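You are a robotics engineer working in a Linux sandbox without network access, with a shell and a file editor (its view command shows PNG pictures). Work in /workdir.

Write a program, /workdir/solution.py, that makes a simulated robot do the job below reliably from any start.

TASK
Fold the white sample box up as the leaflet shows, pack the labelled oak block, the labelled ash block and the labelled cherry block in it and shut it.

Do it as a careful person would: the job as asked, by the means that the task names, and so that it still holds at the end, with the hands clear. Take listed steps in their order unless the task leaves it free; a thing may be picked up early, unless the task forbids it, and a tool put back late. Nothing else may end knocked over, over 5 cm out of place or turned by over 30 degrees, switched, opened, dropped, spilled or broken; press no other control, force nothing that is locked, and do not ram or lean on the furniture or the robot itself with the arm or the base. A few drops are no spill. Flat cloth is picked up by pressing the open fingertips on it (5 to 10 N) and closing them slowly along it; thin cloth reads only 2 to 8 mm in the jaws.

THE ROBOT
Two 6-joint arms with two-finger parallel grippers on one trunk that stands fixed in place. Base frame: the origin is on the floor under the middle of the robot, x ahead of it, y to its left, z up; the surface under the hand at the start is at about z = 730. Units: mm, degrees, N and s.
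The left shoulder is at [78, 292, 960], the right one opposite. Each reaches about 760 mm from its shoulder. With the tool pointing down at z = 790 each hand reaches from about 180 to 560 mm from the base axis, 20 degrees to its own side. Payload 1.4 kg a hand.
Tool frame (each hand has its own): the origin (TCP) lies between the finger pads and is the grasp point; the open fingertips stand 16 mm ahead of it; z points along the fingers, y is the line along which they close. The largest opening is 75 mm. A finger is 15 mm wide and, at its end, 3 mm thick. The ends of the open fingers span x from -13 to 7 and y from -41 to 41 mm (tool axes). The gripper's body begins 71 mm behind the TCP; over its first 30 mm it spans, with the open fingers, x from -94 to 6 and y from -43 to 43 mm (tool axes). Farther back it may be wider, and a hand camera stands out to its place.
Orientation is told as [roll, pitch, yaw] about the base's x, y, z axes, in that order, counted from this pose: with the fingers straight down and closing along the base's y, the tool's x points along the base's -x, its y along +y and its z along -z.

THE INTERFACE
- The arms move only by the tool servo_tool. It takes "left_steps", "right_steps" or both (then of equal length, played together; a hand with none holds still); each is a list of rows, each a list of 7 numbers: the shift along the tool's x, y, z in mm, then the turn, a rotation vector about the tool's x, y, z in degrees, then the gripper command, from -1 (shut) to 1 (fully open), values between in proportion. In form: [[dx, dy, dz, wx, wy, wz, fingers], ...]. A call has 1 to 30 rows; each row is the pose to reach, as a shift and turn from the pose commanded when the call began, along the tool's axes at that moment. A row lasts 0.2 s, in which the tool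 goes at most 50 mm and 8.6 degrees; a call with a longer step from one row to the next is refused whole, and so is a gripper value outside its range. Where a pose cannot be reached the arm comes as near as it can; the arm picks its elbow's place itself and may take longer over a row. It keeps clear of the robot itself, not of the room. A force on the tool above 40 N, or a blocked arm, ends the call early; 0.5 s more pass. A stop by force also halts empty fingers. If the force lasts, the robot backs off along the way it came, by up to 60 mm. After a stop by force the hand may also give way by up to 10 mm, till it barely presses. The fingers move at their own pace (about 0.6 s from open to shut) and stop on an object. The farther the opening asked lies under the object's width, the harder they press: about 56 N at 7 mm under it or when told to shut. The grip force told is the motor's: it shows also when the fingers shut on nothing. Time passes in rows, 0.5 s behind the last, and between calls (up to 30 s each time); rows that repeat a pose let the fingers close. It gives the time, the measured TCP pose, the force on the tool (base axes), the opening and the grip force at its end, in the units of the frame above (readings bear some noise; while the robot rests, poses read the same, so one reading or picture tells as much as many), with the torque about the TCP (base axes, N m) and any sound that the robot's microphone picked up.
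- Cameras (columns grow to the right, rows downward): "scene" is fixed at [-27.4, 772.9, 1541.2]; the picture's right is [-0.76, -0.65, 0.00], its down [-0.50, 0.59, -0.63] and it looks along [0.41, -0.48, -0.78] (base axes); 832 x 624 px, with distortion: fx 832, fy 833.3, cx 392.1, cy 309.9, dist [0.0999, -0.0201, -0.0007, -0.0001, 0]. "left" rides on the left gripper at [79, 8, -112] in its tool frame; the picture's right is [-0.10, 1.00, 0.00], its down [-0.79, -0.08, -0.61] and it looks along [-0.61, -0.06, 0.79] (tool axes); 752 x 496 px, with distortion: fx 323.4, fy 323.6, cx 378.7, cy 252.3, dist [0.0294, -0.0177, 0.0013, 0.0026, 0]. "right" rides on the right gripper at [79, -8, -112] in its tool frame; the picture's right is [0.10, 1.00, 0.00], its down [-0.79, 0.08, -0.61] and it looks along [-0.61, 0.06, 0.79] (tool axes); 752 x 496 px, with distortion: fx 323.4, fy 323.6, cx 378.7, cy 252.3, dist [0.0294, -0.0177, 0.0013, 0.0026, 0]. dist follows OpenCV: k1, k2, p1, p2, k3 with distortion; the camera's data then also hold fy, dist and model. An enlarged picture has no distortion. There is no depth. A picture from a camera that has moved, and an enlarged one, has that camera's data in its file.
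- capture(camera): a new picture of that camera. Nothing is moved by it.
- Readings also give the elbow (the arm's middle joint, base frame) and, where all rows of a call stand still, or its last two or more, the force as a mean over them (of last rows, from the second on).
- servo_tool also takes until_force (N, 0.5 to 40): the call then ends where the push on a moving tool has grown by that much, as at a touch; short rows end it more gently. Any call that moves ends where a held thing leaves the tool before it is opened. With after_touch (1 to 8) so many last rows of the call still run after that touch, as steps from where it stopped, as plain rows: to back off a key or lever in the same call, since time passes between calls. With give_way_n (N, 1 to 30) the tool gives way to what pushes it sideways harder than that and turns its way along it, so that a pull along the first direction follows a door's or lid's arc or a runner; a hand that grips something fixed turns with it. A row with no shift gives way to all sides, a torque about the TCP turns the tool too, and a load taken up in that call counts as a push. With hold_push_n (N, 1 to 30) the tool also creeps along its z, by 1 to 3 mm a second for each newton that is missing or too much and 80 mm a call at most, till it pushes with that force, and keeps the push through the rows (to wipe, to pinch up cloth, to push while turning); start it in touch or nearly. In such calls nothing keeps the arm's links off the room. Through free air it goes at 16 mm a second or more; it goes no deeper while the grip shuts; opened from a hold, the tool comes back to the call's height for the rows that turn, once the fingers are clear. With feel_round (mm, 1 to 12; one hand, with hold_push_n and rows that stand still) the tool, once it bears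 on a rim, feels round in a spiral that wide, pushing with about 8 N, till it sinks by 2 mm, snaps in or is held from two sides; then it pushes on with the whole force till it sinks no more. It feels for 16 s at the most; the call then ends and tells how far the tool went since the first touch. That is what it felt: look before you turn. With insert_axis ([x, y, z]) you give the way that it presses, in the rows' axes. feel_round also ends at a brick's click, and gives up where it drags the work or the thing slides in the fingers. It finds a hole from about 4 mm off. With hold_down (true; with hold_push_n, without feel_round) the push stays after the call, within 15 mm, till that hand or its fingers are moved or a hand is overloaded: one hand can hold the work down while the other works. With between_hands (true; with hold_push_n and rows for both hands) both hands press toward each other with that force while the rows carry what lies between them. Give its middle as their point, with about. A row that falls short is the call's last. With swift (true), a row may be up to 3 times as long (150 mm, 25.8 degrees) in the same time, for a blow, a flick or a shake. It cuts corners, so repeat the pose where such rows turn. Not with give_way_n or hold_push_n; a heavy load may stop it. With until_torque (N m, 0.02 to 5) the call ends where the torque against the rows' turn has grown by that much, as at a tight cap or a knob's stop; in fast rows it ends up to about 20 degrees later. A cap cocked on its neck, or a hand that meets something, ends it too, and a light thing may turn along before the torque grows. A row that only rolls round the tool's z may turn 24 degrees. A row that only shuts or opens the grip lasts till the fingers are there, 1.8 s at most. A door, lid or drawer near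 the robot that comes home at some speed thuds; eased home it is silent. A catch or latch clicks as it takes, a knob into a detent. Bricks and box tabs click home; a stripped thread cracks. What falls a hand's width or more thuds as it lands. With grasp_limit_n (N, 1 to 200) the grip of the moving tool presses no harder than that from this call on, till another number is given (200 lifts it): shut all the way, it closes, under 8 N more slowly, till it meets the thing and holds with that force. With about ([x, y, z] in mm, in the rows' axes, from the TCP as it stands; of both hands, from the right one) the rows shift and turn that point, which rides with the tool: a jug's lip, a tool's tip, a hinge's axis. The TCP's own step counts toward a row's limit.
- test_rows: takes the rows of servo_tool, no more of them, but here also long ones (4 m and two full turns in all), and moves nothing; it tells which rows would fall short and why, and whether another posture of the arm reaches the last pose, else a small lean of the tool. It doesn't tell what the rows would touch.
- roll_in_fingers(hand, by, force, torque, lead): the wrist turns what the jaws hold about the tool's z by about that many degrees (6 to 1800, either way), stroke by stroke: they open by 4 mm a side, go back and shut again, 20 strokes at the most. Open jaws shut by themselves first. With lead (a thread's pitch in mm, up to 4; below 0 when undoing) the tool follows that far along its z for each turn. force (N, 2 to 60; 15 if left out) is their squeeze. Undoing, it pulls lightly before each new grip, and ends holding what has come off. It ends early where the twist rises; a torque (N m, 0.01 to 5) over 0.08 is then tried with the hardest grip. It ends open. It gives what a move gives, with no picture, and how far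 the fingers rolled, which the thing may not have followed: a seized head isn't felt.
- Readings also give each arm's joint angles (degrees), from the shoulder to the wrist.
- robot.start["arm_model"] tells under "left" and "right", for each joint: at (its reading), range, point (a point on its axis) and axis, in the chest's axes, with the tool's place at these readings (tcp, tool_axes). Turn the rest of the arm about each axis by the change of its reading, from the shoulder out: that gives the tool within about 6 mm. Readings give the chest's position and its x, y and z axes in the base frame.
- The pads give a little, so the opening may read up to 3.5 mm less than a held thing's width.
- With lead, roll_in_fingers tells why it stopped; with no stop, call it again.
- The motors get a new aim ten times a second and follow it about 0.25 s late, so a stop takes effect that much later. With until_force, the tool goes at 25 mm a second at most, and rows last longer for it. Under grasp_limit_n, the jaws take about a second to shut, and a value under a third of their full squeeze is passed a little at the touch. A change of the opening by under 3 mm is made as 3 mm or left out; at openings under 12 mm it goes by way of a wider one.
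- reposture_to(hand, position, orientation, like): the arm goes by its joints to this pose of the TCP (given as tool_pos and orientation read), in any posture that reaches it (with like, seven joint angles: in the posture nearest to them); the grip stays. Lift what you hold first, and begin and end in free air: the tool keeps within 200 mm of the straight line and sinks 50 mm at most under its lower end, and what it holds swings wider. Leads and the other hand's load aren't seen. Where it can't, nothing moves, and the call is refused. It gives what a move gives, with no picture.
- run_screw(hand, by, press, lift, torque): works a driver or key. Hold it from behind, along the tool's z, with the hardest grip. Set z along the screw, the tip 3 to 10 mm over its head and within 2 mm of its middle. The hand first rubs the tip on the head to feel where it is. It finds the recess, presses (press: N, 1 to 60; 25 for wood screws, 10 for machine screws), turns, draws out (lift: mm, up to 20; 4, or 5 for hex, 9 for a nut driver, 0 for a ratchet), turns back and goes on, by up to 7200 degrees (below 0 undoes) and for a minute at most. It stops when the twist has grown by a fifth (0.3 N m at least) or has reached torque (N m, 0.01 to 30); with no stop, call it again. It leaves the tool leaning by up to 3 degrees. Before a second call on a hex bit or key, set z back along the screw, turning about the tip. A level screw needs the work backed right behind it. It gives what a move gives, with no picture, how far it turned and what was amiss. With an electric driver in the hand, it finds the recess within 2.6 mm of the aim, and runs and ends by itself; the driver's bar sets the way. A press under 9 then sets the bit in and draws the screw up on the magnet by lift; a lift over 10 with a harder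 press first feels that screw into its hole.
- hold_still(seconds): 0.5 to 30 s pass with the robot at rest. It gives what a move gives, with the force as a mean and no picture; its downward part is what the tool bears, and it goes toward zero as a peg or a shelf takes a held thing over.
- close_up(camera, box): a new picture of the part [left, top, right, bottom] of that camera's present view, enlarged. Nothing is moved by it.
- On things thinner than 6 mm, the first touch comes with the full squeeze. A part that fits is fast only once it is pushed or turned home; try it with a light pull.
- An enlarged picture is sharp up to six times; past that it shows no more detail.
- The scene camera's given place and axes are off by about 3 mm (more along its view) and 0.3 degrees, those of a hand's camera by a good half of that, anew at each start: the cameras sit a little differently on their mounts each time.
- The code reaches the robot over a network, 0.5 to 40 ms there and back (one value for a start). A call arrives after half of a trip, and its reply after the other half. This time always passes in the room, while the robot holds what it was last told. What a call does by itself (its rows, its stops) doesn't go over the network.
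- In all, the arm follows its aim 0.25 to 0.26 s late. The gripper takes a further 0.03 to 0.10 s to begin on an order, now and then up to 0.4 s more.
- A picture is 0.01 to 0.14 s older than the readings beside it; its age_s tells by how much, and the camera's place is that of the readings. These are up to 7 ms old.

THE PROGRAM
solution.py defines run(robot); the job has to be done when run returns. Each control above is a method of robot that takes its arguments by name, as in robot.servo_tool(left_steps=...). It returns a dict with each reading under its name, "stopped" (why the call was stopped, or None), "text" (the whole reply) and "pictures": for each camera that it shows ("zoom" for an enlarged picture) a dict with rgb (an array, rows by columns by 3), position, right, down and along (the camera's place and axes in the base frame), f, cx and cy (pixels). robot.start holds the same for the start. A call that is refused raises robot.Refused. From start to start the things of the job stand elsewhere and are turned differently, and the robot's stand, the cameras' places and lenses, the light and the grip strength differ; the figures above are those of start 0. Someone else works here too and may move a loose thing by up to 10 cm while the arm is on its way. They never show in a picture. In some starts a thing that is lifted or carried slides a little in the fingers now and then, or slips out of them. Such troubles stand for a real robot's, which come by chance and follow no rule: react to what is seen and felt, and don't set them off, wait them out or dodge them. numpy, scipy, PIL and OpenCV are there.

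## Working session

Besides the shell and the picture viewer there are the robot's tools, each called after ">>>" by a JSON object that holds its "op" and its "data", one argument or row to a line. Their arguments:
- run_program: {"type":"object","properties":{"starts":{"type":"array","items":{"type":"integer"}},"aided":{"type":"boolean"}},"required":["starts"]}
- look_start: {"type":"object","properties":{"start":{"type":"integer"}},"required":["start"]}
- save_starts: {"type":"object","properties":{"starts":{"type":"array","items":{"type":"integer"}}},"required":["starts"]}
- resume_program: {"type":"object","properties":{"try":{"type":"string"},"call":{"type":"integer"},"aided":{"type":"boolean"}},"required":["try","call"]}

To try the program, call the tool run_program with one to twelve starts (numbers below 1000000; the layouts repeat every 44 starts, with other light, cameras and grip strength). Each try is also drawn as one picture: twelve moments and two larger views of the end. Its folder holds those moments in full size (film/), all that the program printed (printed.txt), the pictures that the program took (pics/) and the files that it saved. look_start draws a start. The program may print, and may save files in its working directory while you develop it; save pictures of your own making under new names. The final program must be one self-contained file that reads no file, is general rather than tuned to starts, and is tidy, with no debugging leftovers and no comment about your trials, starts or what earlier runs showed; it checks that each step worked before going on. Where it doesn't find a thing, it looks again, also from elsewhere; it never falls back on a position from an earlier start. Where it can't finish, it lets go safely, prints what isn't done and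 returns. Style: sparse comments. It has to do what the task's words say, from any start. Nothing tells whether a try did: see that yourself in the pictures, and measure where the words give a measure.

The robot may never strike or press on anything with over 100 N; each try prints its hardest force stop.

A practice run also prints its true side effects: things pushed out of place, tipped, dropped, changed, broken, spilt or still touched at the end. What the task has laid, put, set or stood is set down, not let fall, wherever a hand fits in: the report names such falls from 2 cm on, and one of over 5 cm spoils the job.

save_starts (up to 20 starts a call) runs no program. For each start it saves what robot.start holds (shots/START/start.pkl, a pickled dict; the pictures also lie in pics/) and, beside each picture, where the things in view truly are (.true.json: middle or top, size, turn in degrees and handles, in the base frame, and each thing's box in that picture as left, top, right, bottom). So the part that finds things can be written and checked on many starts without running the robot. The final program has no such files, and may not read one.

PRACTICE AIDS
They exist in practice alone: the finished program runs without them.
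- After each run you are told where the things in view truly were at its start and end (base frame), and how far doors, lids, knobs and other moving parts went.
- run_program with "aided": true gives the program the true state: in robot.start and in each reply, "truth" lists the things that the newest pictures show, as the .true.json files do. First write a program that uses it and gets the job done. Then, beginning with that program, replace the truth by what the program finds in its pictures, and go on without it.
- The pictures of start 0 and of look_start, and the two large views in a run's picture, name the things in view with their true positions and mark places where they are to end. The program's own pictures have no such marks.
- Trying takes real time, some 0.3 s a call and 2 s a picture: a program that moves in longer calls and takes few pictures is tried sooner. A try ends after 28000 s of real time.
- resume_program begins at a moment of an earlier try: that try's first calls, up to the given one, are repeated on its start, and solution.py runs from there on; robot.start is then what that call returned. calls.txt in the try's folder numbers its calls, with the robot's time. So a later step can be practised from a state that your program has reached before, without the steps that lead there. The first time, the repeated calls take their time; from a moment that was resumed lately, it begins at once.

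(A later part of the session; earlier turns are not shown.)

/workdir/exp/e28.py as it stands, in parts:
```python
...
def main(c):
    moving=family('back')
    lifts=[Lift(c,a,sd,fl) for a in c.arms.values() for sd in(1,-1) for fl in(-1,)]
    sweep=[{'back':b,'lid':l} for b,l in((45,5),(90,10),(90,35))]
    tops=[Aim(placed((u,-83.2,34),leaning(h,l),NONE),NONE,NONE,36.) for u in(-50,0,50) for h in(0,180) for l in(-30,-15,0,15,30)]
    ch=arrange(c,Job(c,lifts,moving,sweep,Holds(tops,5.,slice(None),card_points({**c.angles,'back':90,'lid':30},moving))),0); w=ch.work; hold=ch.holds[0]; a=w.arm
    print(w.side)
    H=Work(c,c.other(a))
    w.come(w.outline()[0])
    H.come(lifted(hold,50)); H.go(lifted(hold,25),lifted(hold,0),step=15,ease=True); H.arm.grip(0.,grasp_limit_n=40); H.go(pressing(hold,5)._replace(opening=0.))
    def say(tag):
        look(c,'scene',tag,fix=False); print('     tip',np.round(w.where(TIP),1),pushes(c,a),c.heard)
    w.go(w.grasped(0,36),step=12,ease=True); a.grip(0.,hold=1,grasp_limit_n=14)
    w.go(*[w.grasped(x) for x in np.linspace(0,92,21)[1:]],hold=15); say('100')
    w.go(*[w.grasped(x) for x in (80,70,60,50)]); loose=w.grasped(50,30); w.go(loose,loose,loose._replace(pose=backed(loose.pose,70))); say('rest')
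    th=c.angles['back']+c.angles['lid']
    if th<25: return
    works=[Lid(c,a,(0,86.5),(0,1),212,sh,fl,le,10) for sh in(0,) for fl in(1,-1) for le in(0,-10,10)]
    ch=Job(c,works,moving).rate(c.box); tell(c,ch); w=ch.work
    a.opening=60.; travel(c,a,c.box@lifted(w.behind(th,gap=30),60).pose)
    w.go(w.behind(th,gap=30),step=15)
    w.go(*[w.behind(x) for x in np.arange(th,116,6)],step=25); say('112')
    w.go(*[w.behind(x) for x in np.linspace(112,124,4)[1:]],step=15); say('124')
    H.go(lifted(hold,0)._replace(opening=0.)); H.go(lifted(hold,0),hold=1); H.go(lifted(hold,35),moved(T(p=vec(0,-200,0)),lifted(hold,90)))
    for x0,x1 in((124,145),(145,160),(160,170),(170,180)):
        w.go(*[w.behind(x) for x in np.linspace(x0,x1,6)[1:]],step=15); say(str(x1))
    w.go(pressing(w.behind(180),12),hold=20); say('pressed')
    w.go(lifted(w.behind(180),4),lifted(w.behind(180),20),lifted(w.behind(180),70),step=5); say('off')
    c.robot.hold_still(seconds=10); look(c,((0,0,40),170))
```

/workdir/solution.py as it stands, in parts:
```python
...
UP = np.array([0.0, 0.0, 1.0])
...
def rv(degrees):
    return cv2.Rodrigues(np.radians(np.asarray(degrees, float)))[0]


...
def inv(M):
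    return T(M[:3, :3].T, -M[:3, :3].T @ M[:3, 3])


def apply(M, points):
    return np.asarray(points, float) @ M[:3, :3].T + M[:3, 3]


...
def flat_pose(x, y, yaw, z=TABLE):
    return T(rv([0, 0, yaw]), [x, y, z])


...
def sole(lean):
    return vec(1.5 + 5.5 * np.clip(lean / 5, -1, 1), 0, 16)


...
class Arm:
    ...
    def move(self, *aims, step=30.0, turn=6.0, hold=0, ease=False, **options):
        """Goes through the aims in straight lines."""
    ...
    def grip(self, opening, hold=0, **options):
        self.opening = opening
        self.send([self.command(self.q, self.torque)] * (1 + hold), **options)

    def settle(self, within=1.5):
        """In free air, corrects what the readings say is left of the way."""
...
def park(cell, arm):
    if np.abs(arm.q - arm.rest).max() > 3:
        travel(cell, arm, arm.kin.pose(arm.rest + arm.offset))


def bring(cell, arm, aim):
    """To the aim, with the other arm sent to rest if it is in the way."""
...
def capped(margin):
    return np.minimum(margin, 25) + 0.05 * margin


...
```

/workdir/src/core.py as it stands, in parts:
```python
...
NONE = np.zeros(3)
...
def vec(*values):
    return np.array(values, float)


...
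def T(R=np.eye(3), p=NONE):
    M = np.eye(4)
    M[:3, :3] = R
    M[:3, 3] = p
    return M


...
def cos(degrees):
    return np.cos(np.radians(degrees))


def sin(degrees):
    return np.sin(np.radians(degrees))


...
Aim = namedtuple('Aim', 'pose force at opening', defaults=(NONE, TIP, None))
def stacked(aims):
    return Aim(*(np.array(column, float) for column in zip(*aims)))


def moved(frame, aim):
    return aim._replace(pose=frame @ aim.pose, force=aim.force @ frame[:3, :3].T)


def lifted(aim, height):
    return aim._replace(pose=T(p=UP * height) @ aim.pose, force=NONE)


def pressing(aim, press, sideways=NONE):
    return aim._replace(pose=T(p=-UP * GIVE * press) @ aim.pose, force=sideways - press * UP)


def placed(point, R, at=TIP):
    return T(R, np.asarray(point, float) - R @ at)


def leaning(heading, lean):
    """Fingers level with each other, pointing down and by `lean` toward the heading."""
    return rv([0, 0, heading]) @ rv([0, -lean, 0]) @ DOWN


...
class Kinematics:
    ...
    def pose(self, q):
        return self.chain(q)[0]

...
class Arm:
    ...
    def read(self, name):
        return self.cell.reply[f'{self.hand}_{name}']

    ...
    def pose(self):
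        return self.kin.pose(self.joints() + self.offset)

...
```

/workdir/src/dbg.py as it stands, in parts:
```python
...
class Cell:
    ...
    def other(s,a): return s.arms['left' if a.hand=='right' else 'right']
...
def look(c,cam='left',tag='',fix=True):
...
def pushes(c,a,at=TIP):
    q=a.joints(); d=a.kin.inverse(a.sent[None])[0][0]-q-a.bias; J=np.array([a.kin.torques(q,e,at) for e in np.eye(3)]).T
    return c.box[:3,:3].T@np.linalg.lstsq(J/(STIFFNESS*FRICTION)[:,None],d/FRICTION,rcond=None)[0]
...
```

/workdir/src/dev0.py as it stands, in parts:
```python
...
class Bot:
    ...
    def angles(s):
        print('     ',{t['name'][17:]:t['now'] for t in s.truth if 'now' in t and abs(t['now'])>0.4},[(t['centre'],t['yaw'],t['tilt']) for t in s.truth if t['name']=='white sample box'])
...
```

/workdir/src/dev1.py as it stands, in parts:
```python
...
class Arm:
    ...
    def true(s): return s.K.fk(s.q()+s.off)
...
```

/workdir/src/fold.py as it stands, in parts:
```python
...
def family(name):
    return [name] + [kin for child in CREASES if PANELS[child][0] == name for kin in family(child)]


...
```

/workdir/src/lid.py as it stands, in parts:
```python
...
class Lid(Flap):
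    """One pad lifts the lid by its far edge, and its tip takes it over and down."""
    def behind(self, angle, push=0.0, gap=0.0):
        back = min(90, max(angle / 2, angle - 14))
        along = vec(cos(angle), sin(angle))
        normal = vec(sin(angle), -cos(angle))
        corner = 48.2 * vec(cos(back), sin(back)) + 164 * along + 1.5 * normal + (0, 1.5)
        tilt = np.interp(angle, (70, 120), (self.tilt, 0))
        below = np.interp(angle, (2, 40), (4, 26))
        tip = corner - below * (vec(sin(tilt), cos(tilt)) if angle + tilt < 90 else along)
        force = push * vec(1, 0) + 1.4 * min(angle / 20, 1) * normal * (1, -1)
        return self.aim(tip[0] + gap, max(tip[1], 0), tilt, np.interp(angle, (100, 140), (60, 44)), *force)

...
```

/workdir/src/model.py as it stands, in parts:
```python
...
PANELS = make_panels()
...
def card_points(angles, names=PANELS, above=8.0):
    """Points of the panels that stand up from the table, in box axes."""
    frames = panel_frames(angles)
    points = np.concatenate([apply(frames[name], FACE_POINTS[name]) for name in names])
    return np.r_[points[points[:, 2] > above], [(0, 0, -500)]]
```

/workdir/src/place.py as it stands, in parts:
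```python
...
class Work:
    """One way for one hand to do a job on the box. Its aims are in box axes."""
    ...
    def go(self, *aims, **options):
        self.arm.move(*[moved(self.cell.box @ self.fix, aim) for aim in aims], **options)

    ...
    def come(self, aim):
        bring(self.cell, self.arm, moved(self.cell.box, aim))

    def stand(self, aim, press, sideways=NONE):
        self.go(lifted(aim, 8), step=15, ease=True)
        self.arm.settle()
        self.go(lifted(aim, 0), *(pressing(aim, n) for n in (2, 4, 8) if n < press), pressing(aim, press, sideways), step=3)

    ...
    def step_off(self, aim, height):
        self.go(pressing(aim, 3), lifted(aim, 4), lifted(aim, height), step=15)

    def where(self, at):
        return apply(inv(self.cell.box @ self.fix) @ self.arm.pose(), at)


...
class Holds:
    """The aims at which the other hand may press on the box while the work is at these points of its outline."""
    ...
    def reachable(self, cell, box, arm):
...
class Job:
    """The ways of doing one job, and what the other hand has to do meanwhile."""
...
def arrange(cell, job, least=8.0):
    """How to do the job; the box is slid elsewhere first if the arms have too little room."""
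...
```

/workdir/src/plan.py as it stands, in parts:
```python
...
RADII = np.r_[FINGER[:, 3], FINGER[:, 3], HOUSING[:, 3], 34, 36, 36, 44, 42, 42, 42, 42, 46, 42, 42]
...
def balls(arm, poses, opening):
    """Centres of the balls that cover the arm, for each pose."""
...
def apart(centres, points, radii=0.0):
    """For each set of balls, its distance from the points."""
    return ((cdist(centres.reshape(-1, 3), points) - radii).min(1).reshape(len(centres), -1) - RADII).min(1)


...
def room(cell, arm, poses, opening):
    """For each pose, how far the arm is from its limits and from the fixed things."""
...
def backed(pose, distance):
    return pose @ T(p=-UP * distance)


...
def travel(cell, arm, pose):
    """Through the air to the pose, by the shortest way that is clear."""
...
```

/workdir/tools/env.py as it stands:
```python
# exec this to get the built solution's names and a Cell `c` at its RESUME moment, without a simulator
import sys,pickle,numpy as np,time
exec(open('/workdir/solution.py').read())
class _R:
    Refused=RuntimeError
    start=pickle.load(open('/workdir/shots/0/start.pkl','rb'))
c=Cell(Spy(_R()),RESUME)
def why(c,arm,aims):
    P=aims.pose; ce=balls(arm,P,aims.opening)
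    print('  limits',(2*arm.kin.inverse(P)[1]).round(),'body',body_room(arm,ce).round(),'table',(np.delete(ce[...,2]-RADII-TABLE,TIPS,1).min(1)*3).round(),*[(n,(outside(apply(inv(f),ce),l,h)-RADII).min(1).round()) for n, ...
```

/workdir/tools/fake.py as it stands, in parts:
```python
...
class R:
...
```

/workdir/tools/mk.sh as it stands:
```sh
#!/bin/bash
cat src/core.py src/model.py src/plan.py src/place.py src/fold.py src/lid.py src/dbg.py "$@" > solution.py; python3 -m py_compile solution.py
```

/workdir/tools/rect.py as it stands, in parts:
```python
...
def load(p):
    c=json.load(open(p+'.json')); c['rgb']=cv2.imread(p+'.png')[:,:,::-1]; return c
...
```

```bash
cd /workdir && cat > /tmp/t.py <<'E'
exec(open('/workdir/tools/env.py').read())
for sh in(-30,0,30):
  for fl in (1,-1):
    w=Lid(c,c.arms['left'],(0,86.5),(0,1),212,sh,fl,0,10); aims=moved(c.box,stacked([w.behind(x) for x in (90,112,124,135,145)])); own=balls(w.arm,aims.pose,aims.opening)
    for u,l in((-50,-30),(-50,-15),(50,15),(50,30),(0,0)):
      for h in (0,180):
        P=c.box@placed((u,-83.2,34),leaning(h,-l if h==0 else l),NONE); b=balls(c.arms['right'],P[None],10)
        d=apart(own,b[0],RADII); r=room(c,c.arms['right'],P[None],10)
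        if d[2]>5: print(sh,fl,u,P[:3,2],P[:3,0],d,r,room(c,w.arm,aims.pose,60).min().round())
E
python3 /tmp/t.py
```

```text
-30 1 -50 [ 0.5 -0.  -0.9] [ 0.9 -0.   0.5] [ 81.8  47.1  22.    2.5 -17.4] [-1.7] -110.0
-30 1 -50 [ 0.3 -0.  -1. ] [ 1.  -0.   0.3] [ 45.3  11.3   7.2  -4.2 -13.7] [-5.1] -110.0
-30 1 50 [-0.3  0.  -1. ] [-1.   0.   0.3] [102.5  42.7  16.8  -3.1 -19.5] [-107.] -110.0
-30 1 50 [-0.5  0.  -0.9] [-0.9  0.   0.5] [ 97.8  36.4  13.8  -4.5 -19. ] [-150.9] -110.0
-30 -1 -50 [ 0.5  0.  -0.9] [-0.9  0.  -0.5] [ 66.   34.8   9.9 -10.4 -26.4] [35.2] 21.0
-30 -1 -50 [ 0.5 -0.  -0.9] [ 0.9 -0.   0.5] [115.3  66.6  52.6  44.4  39.9] [-1.7] 21.0
-30 -1 -50 [ 0.3 -0.  -1. ] [ 1.  -0.   0.3] [102.2  45.   24.4  10.8   3.9] [-5.1] 21.0
-30 -1 50 [-0.5  0.  -0.9] [-0.9  0.   0.5] [ 75.8  32.1   6.1 -13.1 -26.9] [-150.9] 21.0
0 1 -50 [ 0.5 -0.  -0.9] [ 0.9 -0.   0.5] [ 64.8  34.1  14.8  -5.  -22. ] [-1.7] -109.0
0 1 50 [-0.3  0.  -1. ] [-1.   0.   0.3] [ 99.5  38.1  13.3  -5.  -18.8] [-107.] -109.0
0 1 50 [-0.3  0.  -1. ] [ 1.  -0.  -0.3] [ 74.3  28.6   5.7 -14.8 -27.8] [-43.] -109.0
0 1 50 [-0.5  0.  -0.9] [-0.9  0.   0.5] [103.7  47.4  29.1  16.8  10.1] [-150.9] -109.0
0 1 50 [-0.5  0.  -0.9] [ 0.9 -0.  -0.5] [ 89.7  33.8   6.  -14.4 -27.1] [-90.7] -109.0
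0 1 0 [ 0.  0. -1.] [-1.  0.  0.] [ 74.5  23.7   7.  -14.7 -32.2] [-24.] -109.0
0 -1 -50 [ 0.5  0.  -0.9] [-0.9  0.  -0.5] [ 43.4  15.6  12.8  -6.3 -20.6] [35.2] 31.0
0 -1 -50 [ 0.5 -0.  -0.9] [ 0.9 -0.   0.5] [103.7  47.4  29.1  16.8  10.1] [-1.7] 31.0
0 -1 -50 [ 0.3 -0.  -1. ] [ 1.  -0.   0.3] [ 75.6  38.1  13.3  -5.  -18.8] [-5.1] 31.0
0 -1 50 [-0.5  0.  -0.9] [-0.9  0.   0.5] [ 94.7  39.5  14.8  -5.  -22. ] [-150.9] 31.0
30 1 -50 [ 0.5 -0.  -0.9] [ 0.9 -0.   0.5] [ 53.7  18.2   9.1  -6.8 -26.9] [-1.7] -107.0
30 1 50 [-0.3  0.  -1. ] [-1.   0.   0.3] [103.1  45.   24.4  10.8   3.9] [-107.] -107.0
30 1 50 [-0.5  0.  -0.9] [-0.9  0.   0.5] [115.3  66.6  52.6  44.4  39.9] [-150.9] -107.0
30 1 50 [-0.5  0.  -0.9] [ 0.9 -0.  -0.5] [98.3 47.4 24.   9.   0.6] [-90.7] -107.0
30 1 0 [ 0.  0. -1.] [-1.  0.  0.] [ 88.6  42.8  12.6  -9.9 -25.3] [-24.] -107.0
30 -1 -50 [ 0.5 -0.  -0.9] [ 0.9 -0.   0.5] [ 87.1  36.4  13.8  -4.5 -19. ] [-1.7] 38.0
30 -1 -50 [ 0.3 -0.  -1. ] [ 1.  -0.   0.3] [ 51.2  29.6  16.8  -3.1 -17.3] [-5.1] 38.0
30 -1 50 [-0.3  0.  -1. ] [-1.   0.   0.3] [ 81.1  35.8  14.6  -4.2 -13.7] [-107.] 38.0
30 -1 50 [-0.5  0.  -0.9] [-0.9  0.   0.5] [106.   47.1  22.    2.5 -17.4] [-150.9] 38.0
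```

```bash
cd /workdir && sed -i 's/for sh in(0,) for fl in(1,-1) for le in(0,-10,10)\]/for sh in(-45,) for fl in(-1,) for le in(0,)]/; s/for u in(-50,0,50) for h in(0,180) for l in(-30,-15,0,15,30)\]/for u in(-50,) for h in(0,) for l in(30,)]/' exp/e28.py && tools/mk.sh exp/e28.py && sed -i 's/if th<25: return/th=max(th,50)/' solution.py && python3 tools/fake.py | grep -v tip | head -5; tools/mk.sh exp/e28.py; sed -i 's/for sh in(-30,0,30):/for sh in(-45,):/' /tmp/t.py; python3 /tmp/t.py | grep -- '-1 -50'
```

```text
score 19 Lift left   [-0.  1.  0.]  hold [-50.  -83.2  34. ] [ 0.5  0.  -0.9] -5.0
1
669 100  
672 rest  
score 14 Lid left [45.  86.5  0. ] 10 [-1.  0.  0.] 0
-45 -1 -50 [ 0.5  0.  -0.9] [-0.9  0.  -0.5] [ 78.5  37.5  13.5  -5.3 -18.9] [35.2] 15.0
-45 -1 -50 [ 0.5 -0.  -0.9] [ 0.9 -0.   0.5] [122.9  78.   65.8  58.7  54.3] [-1.7] 15.0
-45 -1 -50 [ 0.3  0.  -1. ] [-1.   0.  -0.3] [ 41.2   9.9  12.8  -2.7 -18.3] [50.9] 15.0
-45 -1 -50 [ 0.3 -0.  -1. ] [ 1.  -0.   0.3] [107.1  52.2  34.8  23.4  18.1] [-5.1] 15.0
```

>>> {"op": "resume_program", "data": {
  "try": "058_start0",
  "call": 659,
  "aided": true
}}

```text
start 0: the program ran to its end; ended at 1461 s after 14 calls; force stops 0; side effects: sample box front is still touched; sample box inner is still touched; picture: runs/062_start0/film.png
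truly, at the start (base frame, mm): white sample box middle [336.0, 246.0, 731.0], turned -7.0 degrees; labelled oak block middle [517.0, -143.0, 751.0], turned 71.0 degrees; white sample box inside top [336.0, 248.0, 733.0], turned -7.0 degrees; labelled ash block middle [441.0, -117.0, 751.0], turned 71.0 degrees; labelled cherry block middle [366.0, -90.0, 751.0], turned 71.0 degrees; order board middle [441.0, -117.0, 736.0], turned 71.0 degrees; white sample box inner wall middle [317.0, 82.0, 731.0], turned to 0.0 degrees (shut 90.0, open 0.0); white sample box front wall middle [324.0, 136.0, 731.0], turned to -0.0 degrees (shut 90.0, open 0.0); white sample box wall top middle [320.0, 109.0, 731.0], turned to -0.0 degrees (shut 90.0, open 0.0); white sample box left front ear middle [204.0, 148.0, 731.0], turned to -0.0 degrees (shut 90.0, open 0.0); white sample box left side middle [216.0, 260.0, 731.0], turned to 0.0 degrees (shut 90.0, open 0.0); white sample box right front ear middle [443.0, 121.0, 731.0], turned to -0.0 degrees (shut 90.0, open 0.0); white sample box right side middle [456.0, 232.0, 731.0], turned to 0.0 degrees (shut 90.0, open 0.0); white sample box back wall middle [349.0, 356.0, 731.0], turned to -0.0 degrees (shut 90.0, open 0.0); white sample box left back ear middle [229.0, 369.0, 731.0], turned to 0.0 degrees (shut 90.0, open 0.0); white sample box right back ear middle [469.0, 342.0, 731.0], turned to 0.0 degrees (shut 90.0, open 0.0)
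truly, at the end (base frame, mm): white sample box middle [418.0, 173.0, 732.0], turned 0.0 degrees; labelled oak block middle [517.0, -143.0, 751.0], turned 71.0 degrees; white sample box inside top [418.0, 175.0, 734.0], turned 0.0 degrees; labelled ash block middle [441.0, -117.0, 751.0], turned 71.0 degrees; labelled cherry block middle [366.0, -90.0, 751.0], turned 71.0 degrees; white sample box left front ear middle [350.0, 89.0, 756.0], turned to 89.6 degrees (shut 90.0, open 0.0); white sample box inner wall middle [418.0, 93.0, 757.0], turned to 98.7 degrees (shut 90.0, open 0.0); white sample box front wall middle [418.0, 86.0, 756.0], turned to 89.6 degrees (shut 90.0, open 0.0); white sample box wall top middle [418.0, 89.0, 780.0], turned to 81.8 degrees (shut 90.0, open 0.0); white sample box left side middle [321.0, 173.0, 757.0], turned to 88.9 degrees (shut 90.0, open 0.0); white sample box right lid wing middle [510.0, 367.0, 814.0], turned to 91.1 degrees (shut 90.0, open 0.0); white sample box lid flap middle [418.0, 432.0, 851.0], turned to 101.1 degrees (shut 90.0, open 0.0); white sample box right side middle [514.0, 173.0, 757.0], turned to 91.6 degrees (shut 90.0, open 0.0); white sample box lid middle [418.0, 373.0, 796.0], turned to -0.9 degrees (shut 90.0, open 0.0); white sample box left back ear middle [348.0, 260.0, 758.0], turned to 82.6 degrees (shut 90.0, open 0.0); white sample box right back ear middle [487.0, 257.0, 756.0], turned to 87.5 degrees (shut 90.0, open 0.0)
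truly, parts that move: white sample box inner wall turns from 90 (shut) to 0 (open) degrees: 0 at the start, 0 to 99.7 on the way, 98.7 at the end; white sample box front wall turns from 90 (shut) to 0 (open) degrees: -0 at the start, -0 to 90.4 on the way, 89.6 at the end; white sample box wall top turns from 90 (shut) to 0 (open) degrees: -0 at the start, -0 to 82 on the way, 81.8 at the end; white sample box left front ear turns from 90 (shut) to 0 (open) degrees: -0 at the start, -0 to 89.9 on the way, 89.6 at the end; white sample box left side turns from 90 (shut) to 0 (open) degrees: 0 at the start, 0 to 91.6 on the way, 88.9 at the end; white sample box right front ear turns from 90 (shut) to 0 (open) degrees: -0 at the start, -0 to -0 on the way, -0 at the end; white sample box right side turns from 90 (shut) to 0 (open) degrees: 0 at the start, 0 to 91.6 on the way, 91.6 at the end; white sample box back wall turns from 90 (shut) to 0 (open) degrees: -0 at the start, -0.7 to 79.3 on the way, 48.8 at the end
score 19 Lift left   [-0.  1.  0.]  hold [-50.  -83.2  34. ] [ 0.5  0.  -0.9] -5.0
1
669 100 back=79 front=90 inner=98 -fe=90 -side=89 lid=2 lid flap=101 +be=89 +side=92 wall top=82 (421, 172, 736, -2, 2)
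     tip [ 98.5  82.  135.7] [-0.9 -2.9 -1.7] 
672 rest -be=83 lid=-1 +be=88 +wing=91 (418, 173, 732, 0, 1)
     tip [ 93.9 150.3 182.8] [-0.1 -0.   1.7] 
score 14 Lid left [45.  86.5  0. ] 10 [-1.  0.  0.] 0
TROUBLE a pose is out of reach
673
```

```bash
cd /workdir && sed -i 's/back = min(90, max(angle \/ 2, angle - 14))/back = min(90, angle)/' src/lid.py && cat > exp/e29.py <<'E'
RESUME=('062_start0',672)
def main(c):
    a=c.arms['left']; H=Work(c,c.arms['right']); hold=Aim(placed((-50,-83.2,34),leaning(0,30),NONE),NONE,NONE,36.)
    w=Lid(c,a,(0,86.5),(0,1),212,-30,-1,10,10); th=49
    def say(tag):
        look(c,'scene',tag,fix=False); print('     tip',np.round(w.where(w.behind(90).at),1),pushes(c,a),c.heard)
    a.opening=60.; travel(c,a,c.box@lifted(w.behind(th,gap=30),20).pose)
    w.go(w.behind(th,gap=30),step=15)
    w.go(*[w.behind(x) for x in np.arange(th,116,6)],step=25); say('112')
    w.go(*[w.behind(x) for x in np.linspace(112,124,4)[1:]],step=15); say('124')
    H.go(lifted(hold,0)._replace(opening=0.)); H.go(lifted(hold,0),hold=1); H.go(lifted(hold,35),moved(T(p=vec(0,-200,0)),lifted(hold,90)))
    for x0,x1 in((124,145),(145,160),(160,170),(170,180)):
        w.go(*[w.behind(x) for x in np.linspace(x0,x1,6)[1:]],step=15); say(str(x1))
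    w.go(pressing(w.behind(180),12),hold=20); say('pressed')
    w.go(lifted(w.behind(180),4),lifted(w.behind(180),20),lifted(w.behind(180),70),step=5); say('off')
    c.robot.hold_still(seconds=10); look(c,((0,0,40),170))
E
tools/mk.sh exp/e29.py && python3 tools/fake.py | grep -v tip; cat > /tmp/t.py <<'E'
exec(open('/workdir/tools/env.py').read())
w=Lid(c,c.arms['left'],(0,86.5),(0,1),212,-30,-1,10,10); aims=moved(c.box,stacked([lifted(w.behind(49,gap=30),20)]+[w.behind(x) for x in (49,70,90,112,124,135,145,180)])); why(c,w.arm,aims)
o=c.arms['right']; print(apart(balls(w.arm,aims.pose,aims.opening),balls(o,o.pose()[None],10)[0],RADII))
E
python3 /tmp/t.py
```

```text
676 112  
678 124  
683 145  
685 160  
687 170  
689 180  
691 pressed  
693 off  
695   
calls 13 time 30 cpu 0.5
  limits [51. 64. 54. 51. 51. 53. 58. 63. 85.] body [150. 158. 140. 140. 149. 157. 157. 154. 142.] table [538. 478. 597. 638. 611. 572. 522. 467. 230.] ('leaflet', array([168., 154., 175., 180., 169., 158., 147., 135.,  89.])) ('board', array([407., 373., 332., 281., 237., 212., 190., 168., 110.])) loaded [51. 64. 54. 51. 51. 53. 58. 63. 85.]
[188.8 161.8 106.1  60.1  23.4  -2.7 -23.9 -37.9 -35.1]
```

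```bash
cd /workdir && for p in "-45,-1,0,10" "-45,-1,-10,10" "-60,-1,-10,10" "-60,-1,-20,10"; do sed -i "s/212,[-0-9,]*)/212,$p)/" /tmp/t.py; echo $p; python3 /tmp/t.py | cut -c1-60; done
```

```text
-45,-1,0,10
  limits [16. 29. 19. 16. 15. 16. 21. 26. 37.] body [123. 13
[196.8 170.9 118.   75.1  40.1  16.6  -1.8 -15.3  -3.7]
-45,-1,-10,10
  limits [-28.  -6. -18. -25. -39. -36. -32. -28.   4.] body
[171.2 169.  118.7  73.4  58.1  37.1  20.7   8.   -5.6]
-60,-1,-10,10
  limits [-39. -24. -41. -41. -38. -35. -31. -27. -10.] body
[162.8 154.1 120.7  86.7  57.3  42.2  30.   17.5 -26.3]
-60,-1,-20,10
  limits [-52. -48. -55. -55. -52. -50. -50. -50. -46.] body
[153.8 136.8 112.6  78.4  49.5  34.9  23.3  11.4 -24.6]
```

```bash
cd /workdir && sed -i "s/212,-30,-1,10,10)/212,-50,-1,0,10)/" exp/e29.py && tools/mk.sh exp/e29.py && python3 tools/fake.py | tail -1
```

```text
calls 13 time 30 cpu 0.5
```

>>> {"op": "resume_program", "data": {
  "try": "062_start0",
  "call": 672,
  "aided": true
}}

```text
start 0: the program ran to its end; ended at 1476 s after 11 calls; force stops 0; side effects: none; picture: runs/063_start0/film.png
truly, at the start (base frame, mm): white sample box middle [336.0, 246.0, 731.0], turned -7.0 degrees; labelled oak block middle [517.0, -143.0, 751.0], turned 71.0 degrees; white sample box inside top [336.0, 248.0, 733.0], turned -7.0 degrees; labelled ash block middle [441.0, -117.0, 751.0], turned 71.0 degrees; labelled cherry block middle [366.0, -90.0, 751.0], turned 71.0 degrees; order board middle [441.0, -117.0, 736.0], turned 71.0 degrees; white sample box inner wall middle [317.0, 82.0, 731.0], turned to 0.0 degrees (shut 90.0, open 0.0); white sample box front wall middle [324.0, 136.0, 731.0], turned to -0.0 degrees (shut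 90.0, open 0.0); white sample box wall top middle [320.0, 109.0, 731.0], turned to -0.0 degrees (shut 90.0, open 0.0); white sample box left front ear middle [204.0, 148.0, 731.0], turned to -0.0 degrees (shut 90.0, open 0.0); white sample box left side middle [216.0, 260.0, 731.0], turned to 0.0 degrees (shut 90.0, open 0.0); white sample box right front ear middle [443.0, 121.0, 731.0], turned to -0.0 degrees (shut 90.0, open 0.0); white sample box right side middle [456.0, 232.0, 731.0], turned to 0.0 degrees (shut 90.0, open 0.0); white sample box back wall middle [349.0, 356.0, 731.0], turned to -0.0 degrees (shut 90.0, open 0.0); white sample box left back ear middle [229.0, 369.0, 731.0], turned to 0.0 degrees (shut 90.0, open 0.0); white sample box right back ear middle [469.0, 342.0, 731.0], turned to 0.0 degrees (shut 90.0, open 0.0)
truly, at the end (base frame, mm): white sample box middle [418.0, 171.0, 731.0], turned 0.0 degrees; labelled oak block middle [517.0, -143.0, 751.0], turned 71.0 degrees; white sample box inside top [418.0, 173.0, 733.0], turned 0.0 degrees; labelled ash block middle [441.0, -117.0, 751.0], turned 71.0 degrees; labelled cherry block middle [366.0, -90.0, 751.0], turned 71.0 degrees; white sample box left front ear middle [350.0, 88.0, 756.0], turned to 89.6 degrees (shut 90.0, open 0.0); white sample box wall top middle [418.0, 88.0, 780.0], turned to 81.4 degrees (shut 90.0, open 0.0); white sample box inner wall middle [418.0, 92.0, 757.0], turned to 97.6 degrees (shut 90.0, open 0.0); white sample box front wall middle [418.0, 84.0, 756.0], turned to 89.5 degrees (shut 90.0, open 0.0); white sample box left side middle [321.0, 172.0, 756.0], turned to 88.9 degrees (shut 90.0, open 0.0); white sample box right side middle [514.0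, 171.0, 756.0], turned to 91.6 degrees (shut 90.0, open 0.0); white sample box left back ear middle [348.0, 258.0, 756.0], turned to 82.6 degrees (shut 90.0, open 0.0); white sample box right back ear middle [487.0, 255.0, 755.0], turned to 87.5 degrees (shut 90.0, open 0.0); white sample box back wall middle [418.0, 279.0, 743.0], turned to 29.1 degrees (shut 90.0, open 0.0); order board middle [441.0, -117.0, 736.0], turned 71.0 degrees; white sample box right lid wing middle [510.0, 365.0, 811.0], turned to 91.1 degrees (shut 90.0, open 0.0)
truly, parts that move: white sample box inner wall turns from 90 (shut) to 0 (open) degrees: 0 at the start, 0 to 99.7 on the way, 97.6 at the end; white sample box front wall turns from 90 (shut) to 0 (open) degrees: -0 at the start, -0 to 90.4 on the way, 89.5 at the end; white sample box wall top turns from 90 (shut) to 0 (open) degrees: -0 at the start, -0 to 82 on the way, 81.4 at the end; white sample box left front ear turns from 90 (shut) to 0 (open) degrees: -0 at the start, -0 to 89.9 on the way, 89.6 at the end; white sample box left side turns from 90 (shut) to 0 (open) degrees: 0 at the start, 0 to 91.6 on the way, 88.9 at the end; white sample box right front ear turns from 90 (shut) to 0 (open) degrees: -0 at the start, -0 to -0 on the way, -0 at the end; white sample box right side turns from 90 (shut) to 0 (open) degrees: 0 at the start, 0 to 91.6 on the way, 91.6 at the end; white sample box back wall turns from 90 (shut) to 0 (open) degrees: -0 at the start, -0.7 to 79.3 on the way, 29.1 at the end
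676 112 back=29 front=90 inner=99 -be=83 -fe=90 -side=89 +be=88 +wing=91 +side=92 wall top=82 (418, 173, 732, 0, 1)
     tip [ 50.4  22.7 176.1] [-0.4  0.5 -1.1] 
678 124  
     tip [ 51.4   4.6 164.8] [ 0.1  0.4 -1.5] 
  !! 681 None {'right hand out of reach, approached as far as the arm can': 'row 1 (row 1: the arm would meet the other arm; short by 6.0 mm and 0.0 degrees)'}
  !! 682 None {'left hand out of reach, approached as far as the arm can': 'row 1 (row 1: the arm would meet the other arm; short by 12.0 mm and 1.0 degrees)'}
TROUBLE the left arm was stopped
683  inner=98 (418, 171, 731, 0, 0)
```

```bash
cd /workdir && cat > exp/e30.py <<'E'
RESUME=('062_start0',672)
def pack(c,block,u):
    a=c.arms['right']; board=c.obstacles.pop('board'); opts=[]
    card=c.card()
    for head in(90,-90):
        for lean in(0,-12,12,-24,24,-36,36):
            G=placed((0,0,-2),leaning(head,lean),sole(lean))
            for turn in(90,-90):
                P=np.array([block@T(rv((0,0,turn)))@G,c.box@T(p=(u,2,12))@G]); P=np.r_[P,T(p=UP*70)@P]
                m=min(room(c,a,P,60).min(),2*apart(balls(a,P[1:2],48),card)[0]+20)
                opts.append((capped(m)-abs(lean)/4,P))
    c.obstacles['board']=board
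    s,P=max(opts,key=lambda o:o[0]); print('pack',round(s),P[1][:3,2],P[1][:3,0])
    pick,put=Aim(P[0],opening=66.),Aim(P[1],opening=0.)
    bring(c,a,lifted(pick,70)); a.move(lifted(pick,22),ease=True); a.settle(); a.move(pick,step=10,ease=True)
    a.grip(0.,hold=2,grasp_limit_n=30); print('  held',a.read('opening'),a.read('grasp_force')); a.laden=True
    a.move(lifted(pick,70)._replace(opening=0.)); a.opening=0.
    a.move(lifted(put,75),ease=True); a.settle(); a.move(lifted(put,8),step=15,ease=True); a.settle(); a.move(pressing(put,4),step=3,hold=1)
    a.laden=False; w=a.read('opening')+8
    a.move(put._replace(opening=w),hold=2); a.move(lifted(put,75)._replace(opening=w),step=12)
def main(c):
    a=c.arms['left']; H=Work(c,c.arms['right']); hold=Aim(placed((-50,-83.2,34),leaning(0,30),NONE),NONE,NONE,36.)
    H.go(lifted(hold,0)._replace(opening=0.)); H.go(lifted(hold,0),hold=1); H.go(lifted(hold,45))
    park(c,a); look(c,'right')
    for (x,y),u in (((517,-143),52),((366,-90),-52),((441,-117),0)):
        pack(c,flat_pose(x,y,71,751),u); look(c,'right')
    park(c,c.arms['right']); look(c,((0,0,40),170))
    for t in c.robot.log[-1]['truth']:
        if 'block' in t['name']: print(t['name'],apply(inv(c.box),t['centre']),t['yaw'],t['tilt'])
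E
tools/mk.sh exp/e30.py && sed -i "s/c.robot.log\[-1\]\['truth'\]/[]/" solution.py && python3 tools/fake.py; tools/mk.sh exp/e30.py
```

```text
677   
pack -26 [ 0.   0.6 -0.8] [-0.  -0.8 -0.6]
  held 0.0 0.0
TROUBLE a pose is out of the right arm's reach
683   
calls 9 time 17 cpu 0.4
```

```bash
cd /workdir && cat > /tmp/t.py <<'E'
exec(open('/workdir/tools/env.py').read())
import json
a=c.arms['right']; c.obstacles={}
out=[]
for s in range(44):
    tr={}
    for cam in('scene','left','right'):
        for t in json.load(open(f'shots/{s}/pics/000_{cam}.true.json'))['things']: tr[t['name']]=t
    B=tr.get('order board'); bx=tr['white sample box']
    row=[]
    for n in('oak','ash','cherry'):
        t=tr.get(f'labelled {n} block')
        if not t: row.append('?'); continue
        blk=flat_pose(*t['centre'][:2],t['yaw'],751); res={}
        for lean in range(-48,49,12):
            for h in(0,180):
                P=blk@placed((0,0,-2),leaning(h,lean),sole(lean)); P=np.array([P,T(p=UP*50)@P])
                m=room(c,a,P,66).min()
                if m>5: res[abs(lean)]=1
        row.append(f"({t['centre'][0]:.0f},{t['centre'][1]:.0f}):{min(res) if res else 'X'}")
    print(s,[int(v) for v in bx['centre'][:2]],int(bx['yaw']),B and int(B['yaw']),*row)
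E
python3 /tmp/t.py
```

```text
0 [336, 246] -7 71 (517,-143):0 (441,-117):0 (366,-90):0
1 [307, 78] -8 38 (484,-327):0 (434,-264):0 (385,-201):0
2 [312, 55] 20 -100 (346,-227):0 (425,-241):0 (504,-254):0
3 [356, 238] 0 180 (250,-31):12 (250,-111):12 (250,-191):12
4 [402, 246] 16 None (376,-82):0 (449,-115):0 (522,-148):0
5 [422, 60] 0 None (519,-283):0 (597,-298):X (676,-312):X
6 [337, 215] 27 None (423,-101):0 (353,-139):0 (282,-176):0
7 [324, 151] -16 135 (379,-186):0 (322,-242):0 (265,-298):0
8 [311, 240] 4 -160 (283,-43):0 (309,-119):0 (336,-194):0
9 [383, 70] -33 14 (385,-399):0 (366,-321):0 (347,-243):0
10 [338, 111] 10 None (480,-332):0 (500,-255):0 (521,-177):0
11 [392, 182] -3 -157 (292,-133):0 (323,-207):0 (354,-280):0
12 [424, 129] -4 -75 (399,-262):0 (477,-242):0 (554,-222):0
13 [468, 112] -8 157 (532,-164):12 (500,-238):0 (469,-311):0
14 [465, 184] -15 105 (567,-89):X (490,-110):0 (413,-131):0
15 [312, 142] 32 -97 (347,-204):0 (426,-213):0 (506,-222):0
16 [502, 134] 4 None (493,-286):0 (572,-276):0 (652,-266):X
17 [469, 211] 22 66 (742,-149):X (669,-116):X (596,-84):36
18 [379, 123] -6 165 (507,-174):0 (486,-252):0 (465,-329):0
19 [326, 117] 36 -17 (386,-337):0 (409,-261):0 (433,-184):0
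20 [384, 238] 5 None (434,-90):0 (477,-157):0 (521,-223):0
21 [424, 157] -21 None (501,-263):0 (556,-205):12 (611,-147):24
22 [422, 121] 35 -103 (359,-256):0 (437,-274):0 (515,-292):0
23 [525, 127] 18 -68 (407,-281):0 (482,-251):0 (556,-221):0
24 [406, 96] 9 None (556,-279):12 (601,-213):24 (645,-146):48
25 [432, 138] -6 -130 (505,-166):0 (566,-218):12 (628,-269):36
26 [493, 233] -5 None (675,-79):X (647,-154):36 (619,-228):24
27 [486, 216] -8 None (394,-117):0 (472,-100):0 (551,-84):24
28 [350, 113] 29 -121 (236,-123):0 (305,-164):0 (374,-205):0
29 [377, 130] -12 92 (432,-162):0 (352,-165):0 (272,-167):0
30 [281, 143] 33 -73 (330,-181):0 (406,-158):0 (483,-134):0
31 [397, 64] -20 -153 (544,-189):12 (580,-260):12 (616,-332):24
32 [484, 106] 10 160 (470,-177):0 (443,-252):0 (416,-328):0
33 [347, 243] -17 None (458,-194):0 (388,-156):0 (317,-118):0
34 [367, 235] -1 None (445,-156):0 (525,-159):0 (605,-161):X
35 [278, 134] 27 -132 (216,-195):24 (275,-248):0 (335,-302):0
36 [493, 214] 5 None (510,-85):12 (550,-154):12 (590,-223):24
37 [410, 167] 21 -85 (251,-125):0 (330,-118):0 (410,-110):0
38 [425, 49] -2 None (425,-282):0 (504,-294):0 (583,-305):0
39 [476, 171] -16 None (532,-310):0 (532,-230):12 (531,-150):12
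40 [467, 226] -11 -24 (601,-213):24 (634,-140):36 (667,-67):X
41 [458, 119] 7 None (520,-187):0 (590,-148):X (660,-110):X
42 [391, 199] -4 -21 (413,-248):0 (442,-174):0 (471,-99):0
43 [385, 279] 19 -129 (301,-61):0 (363,-111):0 (425,-161):0
```

```bash
cd /workdir
sed -i "s/    park(c,a); look(c,'right')/    park(c,a); look(c,'right'); c.check(carry(c,flat_pose(345,125,0))); park(c,a)/" exp/e30.py && tools/mk.sh exp/e30.py && sed -i "s/c.robot.log\[-1\]\['truth'\]/[]/" solution.py && python3 tools/fake.py; tools/mk.sh exp/e30.py
```

```text
677   
   carry right 0.9999999999999981 0.0
685   
pack 17 [ 0.   0.6 -0.8] [-0.  -0.8 -0.6]
  held 0.0 0.0
696   
pack 18 [ 0.   0.6 -0.8] [-0.  -0.8 -0.6]
  held 0.0 0.0
707   
pack 22 [ 0.   0.4 -0.9] [-0.  -0.9 -0.4]
  held 0.0 0.0
718   
720   
calls 42 time 78 cpu 1.0
```

>>> {"op": "resume_program", "data": {
  "try": "062_start0",
  "call": 672,
  "aided": true
}}

```text
start 0: the program ran to its end; ended at 1579 s after 67 calls; force stops 0; side effects: none; picture: runs/064_start0/film.png
truly, at the start (base frame, mm): white sample box middle [336.0, 246.0, 731.0], turned -7.0 degrees; labelled oak block middle [517.0, -143.0, 751.0], turned 71.0 degrees; white sample box inside top [336.0, 248.0, 733.0], turned -7.0 degrees; labelled ash block middle [441.0, -117.0, 751.0], turned 71.0 degrees; labelled cherry block middle [366.0, -90.0, 751.0], turned 71.0 degrees; order board middle [441.0, -117.0, 736.0], turned 71.0 degrees; white sample box inner wall middle [317.0, 82.0, 731.0], turned to 0.0 degrees (shut 90.0, open 0.0); white sample box front wall middle [324.0, 136.0, 731.0], turned to -0.0 degrees (shut 90.0, open 0.0); white sample box wall top middle [320.0, 109.0, 731.0], turned to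 -0.0 degrees (shut 90.0, open 0.0); white sample box left front ear middle [204.0, 148.0, 731.0], turned to -0.0 degrees (shut 90.0, open 0.0); white sample box left side middle [216.0, 260.0, 731.0], turned to 0.0 degrees (shut 90.0, open 0.0); white sample box right front ear middle [443.0, 121.0, 731.0], turned to -0.0 degrees (shut 90.0, open 0.0); white sample box right side middle [456.0, 232.0, 731.0], turned to 0.0 degrees (shut 90.0, open 0.0); white sample box back wall middle [349.0, 356.0, 731.0], turned to -0.0 degrees (shut 90.0, open 0.0); white sample box left back ear middle [229.0, 369.0, 731.0], turned to 0.0 degrees (shut 90.0, open 0.0); white sample box right back ear middle [469.0, 342.0, 731.0], turned to 0.0 degrees (shut 90.0, open 0.0)
truly, at the end (base frame, mm): white sample box middle [359.0, 124.0, 731.0], turned 0.0 degrees; labelled oak block middle [409.0, 121.0, 742.0], turned 89.0 degrees; white sample box inside top [359.0, 126.0, 733.0], turned 0.0 degrees; labelled ash block middle [359.0, 122.0, 742.0], turned 90.0 degrees; labelled cherry block middle [306.0, 119.0, 742.0], turned 89.0 degrees; white sample box lid flap middle [358.0, 396.0, 827.0], turned to 101.1 degrees (shut 90.0, open 0.0); white sample box left lid wing middle [268.0, 327.0, 799.0], turned to 95.1 degrees (shut 90.0, open 0.0); white sample box lid middle [358.0, 331.0, 780.0], turned to -1.4 degrees (shut 90.0, open 0.0); white sample box right lid wing middle [450.0, 327.0, 799.0], turned to 91.1 degrees (shut 90.0, open 0.0); white sample box left back ear middle [289.0, 211.0, 756.0], turned to 82.7 degrees (shut 90.0, open 0.0); white sample box back wall middle [359.0, 233.0, 741.0], turned to 23.0 degrees (shut 90.0, open 0.0); white sample box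 right back ear middle [428.0, 209.0, 755.0], turned to 87.4 degrees (shut 90.0, open 0.0); white sample box left side middle [262.0, 124.0, 756.0], turned to 89.7 degrees (shut 90.0, open 0.0); white sample box right side middle [455.0, 125.0, 756.0], turned to 91.6 degrees (shut 90.0, open 0.0); box leaflet middle [661.0, 278.0, 863.0], turned -94.0 degrees; order board middle [441.0, -117.0, 736.0], turned 71.0 degrees
truly, parts that move: white sample box inner wall turns from 90 (shut) to 0 (open) degrees: 0 at the start, 0 to 98.7 on the way, 97.6 at the end; white sample box front wall turns from 90 (shut) to 0 (open) degrees: -0 at the start, -0 to 89.6 on the way, 89.5 at the end; white sample box wall top turns from 90 (shut) to 0 (open) degrees: -0 at the start, -0 to 81.8 on the way, 81.4 at the end; white sample box left front ear turns from 90 (shut) to 0 (open) degrees: -0 at the start, -0 to 89.6 on the way, 89.6 at the end; white sample box left side turns from 90 (shut) to 0 (open) degrees: 0 at the start, 0 to 89.8 on the way, 89.7 at the end; white sample box right front ear turns from 90 (shut) to 0 (open) degrees: -0 at the start, -0 to -0 on the way, -0 at the end; white sample box right side turns from 90 (shut) to 0 (open) degrees: 0 at the start, 0 to 91.6 on the way, 91.6 at the end; white sample box back wall turns from 90 (shut) to 0 (open) degrees: -0 at the start, -0 to 28.9 on the way, 23 at the end
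677  back=29 front=90 inner=98 -be=83 -fe=90 -side=89 lid flap=101 +be=88 +side=92 wall top=81 (418, 170, 731, 0, 0)
   carry left 2.5 23.5
688  back=23 -wing=95 (359, 124, 731, 0, 0)
pack 17 [ 0.   0.6 -0.8] [-0.  -0.8 -0.6]
  held 41.0 27.4
705  +wing=91 
pack 24 [ 0.   0.2 -1. ] [-0.  -1.  -0.2]
  held 41.0 27.5
722   
pack 21 [ 0.   0.4 -0.9] [-0.  -0.9 -0.4]
  held 41.0 27.1
737   
  !! 739 None {'2.38 times; it has an f, cx and cy of its own': ''}
739   
labelled oak block [50. -3. 12.] 89.0 0
labelled ash block [ 0. -2. 12.] 90.0 0
labelled cherry block [-53.  -5.  12.] 89.0 0
```

```bash
cd /workdir
cat > exp/e31.py <<'E'
RESUME=('064_start0',739)
class Push(Work):
    def __init__(s,c,a,u,turn):
        super().__init__(c,a); s.u,s.turn=u,turn; s.cost=abs(u)/10+abs(turn)/5
    def behind(s,angle,gap=0.,M=0.):
        back=min(90,angle); along=vec(0,cos(angle),sin(angle)); normal=vec(0,sin(angle),-cos(angle))
        corner=vec(s.u,86.5+48.2*cos(back),1.5+48.2*sin(back))+163*along+1.5*normal
        lean=np.interp(angle,(30,100),(-20,0)); R=rv((0,s.turn,0))@leaning(90,lean)
        tip=corner+22*(R[:,2] if angle<90+lean else -along)+vec(0,gap,0)
        at=vec(7,0,16); r=163 if angle>90 else 211
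        return Aim(placed(tip,R,at),-normal*M/r,at,50.)
    def outline(s):
        st=s.behind(23,25); return [lifted(st,40),st]+[s.behind(a) for a in(60,95,125,150,180)]
def main(c):
    moving=family('back')
    works=[Push(c,c.arms['left'],u,t) for u in(-20,0,20) for t in(0,-10,10)]
    sweep=[{'back':b,'lid':l} for b,l in((45,0),(90,0),(90,35))]
    holds=Holds([Aim(placed((u,v,21),leaning(h,l),sole(l)),NONE,sole(l),14.) for u in(-52,0,52) for v in(-30,0) for h in range(-180,180,15) for l in(15,25,35,42,50)],7.,slice(0,5))
    ch=arrange(c,Job(c,works,moving,sweep,holds),-3); w=ch.work; hold=ch.holds[0]; a=w.arm
    H=Work(c,c.other(a)); th=c.angles['back']
    def say(tag):
        look(c,'left',tag,fix=False); print('     tip',np.round(w.where(vec(7,0,16)),1),pushes(c,a),c.heard)
    w.come(w.outline()[0])
    H.come(lifted(hold,45)); H.stand(hold,7)
    w.go(w.behind(th,25),w.behind(th,3),step=12)
    w.go(*[w.behind(x,0,min(220,60+5*(x-th))) for x in np.arange(th,96,5)],step=25); say('93')
    w.go(*[w.behind(x,0,220) for x in np.linspace(96,125,6)],step=15); say('125')
    H.step_off(hold,10); up=lifted(hold,10); up=up._replace(pose=backed(up.pose,90)); H.go(up,moved(T(p=vec(0,-150,20)),up))
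    for x0,x1 in((125,145),(145,160),(160,170),(170,180)):
        w.go(*[w.behind(x,0,220) for x in np.linspace(x0,x1,6)[1:]],step=15); say(str(x1))
    w.go(pressing(w.behind(180),12),hold=20); say('pressed')
    w.go(lifted(w.behind(180),4),lifted(w.behind(180),20),lifted(w.behind(180),70),step=5); say('off')
    c.robot.hold_still(seconds=20); look(c,((0,0,40),170))
E
tools/mk.sh exp/e31.py && python3 tools/fake.py | grep -v tip
```

```text
   searched 201 -5 False
TROUBLE the arms have no room at the box
740   
calls 0 time 0 cpu 47.3
```

```bash
cd /workdir && cat > /tmp/t.py <<'E'
exec(open('/workdir/tools/env.py').read())
c.box=flat_pose(359,124,0)
w=Push(c,c.arms['left'],0,0); aims=moved(c.box,stacked(w.outline())); own=balls(w.arm,aims.pose,aims.opening); why(c,w.arm,aims)
print(apart(own,apply(c.box,card_points(c.angles,[n for n in PANELS if n not in family('back')]))))
H=Holds([Aim(placed((u,v,21),leaning(h,l),sole(l)),NONE,sole(l),14.) for u in(-52,0,52) for v in(-30,0) for h in range(-180,180,15) for l in(15,25,35,42,50)],7.,slice(0,5))
idx,m,cost,press,ce,led=H.reachable(c,c.box,c.arms['right'])
sw=apply(c.box,np.concatenate([card_points({**c.angles,'back':b,'lid':l}) for b,l in((45,5),(90,10),(90,35))]))
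D=np.array([apart(ce,o,RADII) for o in own[:5]]).T; K=apart(ce,sw)
for i in np.argsort(-np.minimum(np.minimum(D.min(1),2*K),m))[:6]: print(H.spots[idx[i]],H.aims[idx[i]].pose[:3,2],H.aims[idx[i]].pose[:3,0],m[i].round(),D[i],K[i].round())
E
python3 /tmp/t.py
```

```text
  limits [54. 68. 54. 39. 13. -0. -6.] body [137. 137. 152. 162. 154. 142. 130.] table [334. 214. 530. 632. 561. 427. 217.] ('leaflet', array([201., 180., 232., 244., 225., 196., 156.])) ('board', array([441., 429., 351., 266., 198., 138.,  84.])) loaded [54. 68. 54. 39. 13. -0. -6.]
[221.4 212.5 159.9 148.1 135.6  86.2  26.1]
[  0. -30.  21.] [ 0.7  0.4 -0.6] [-0.6 -0.3 -0.8] 19.0 [258.3 257.5 154.3  73.5  12.1] -2.0
[ 52. -30.  21.] [ 0.7  0.4 -0.6] [-0.6 -0.3 -0.8] 59.0 [263.5 258.  147.   55.8  12.1] -2.0
[  0. -30.  21.] [ 0.   0.6 -0.8] [-0.  -0.8 -0.6] 40.0 [260.3 246.6 151.   47.7   1.3] -5.0
[ 0.  0. 21.] [ 0.2  0.7 -0.6] [-0.2 -0.6 -0.8] 9.0 [255.7 242.4 166.2  65.7   6.5] -5.0
[ 52. -30.  21.] [-0.1  0.6 -0.8] [ 0.2 -0.8 -0.6] 40.0 [262.6 249.  173.   69.    6.6] -6.0
[-52. -30.  21.] [ 0.1  0.6 -0.8] [-0.2 -0.8 -0.6] 61.0 [260.5 249.  142.6  48.4  10.5] -6.0
```

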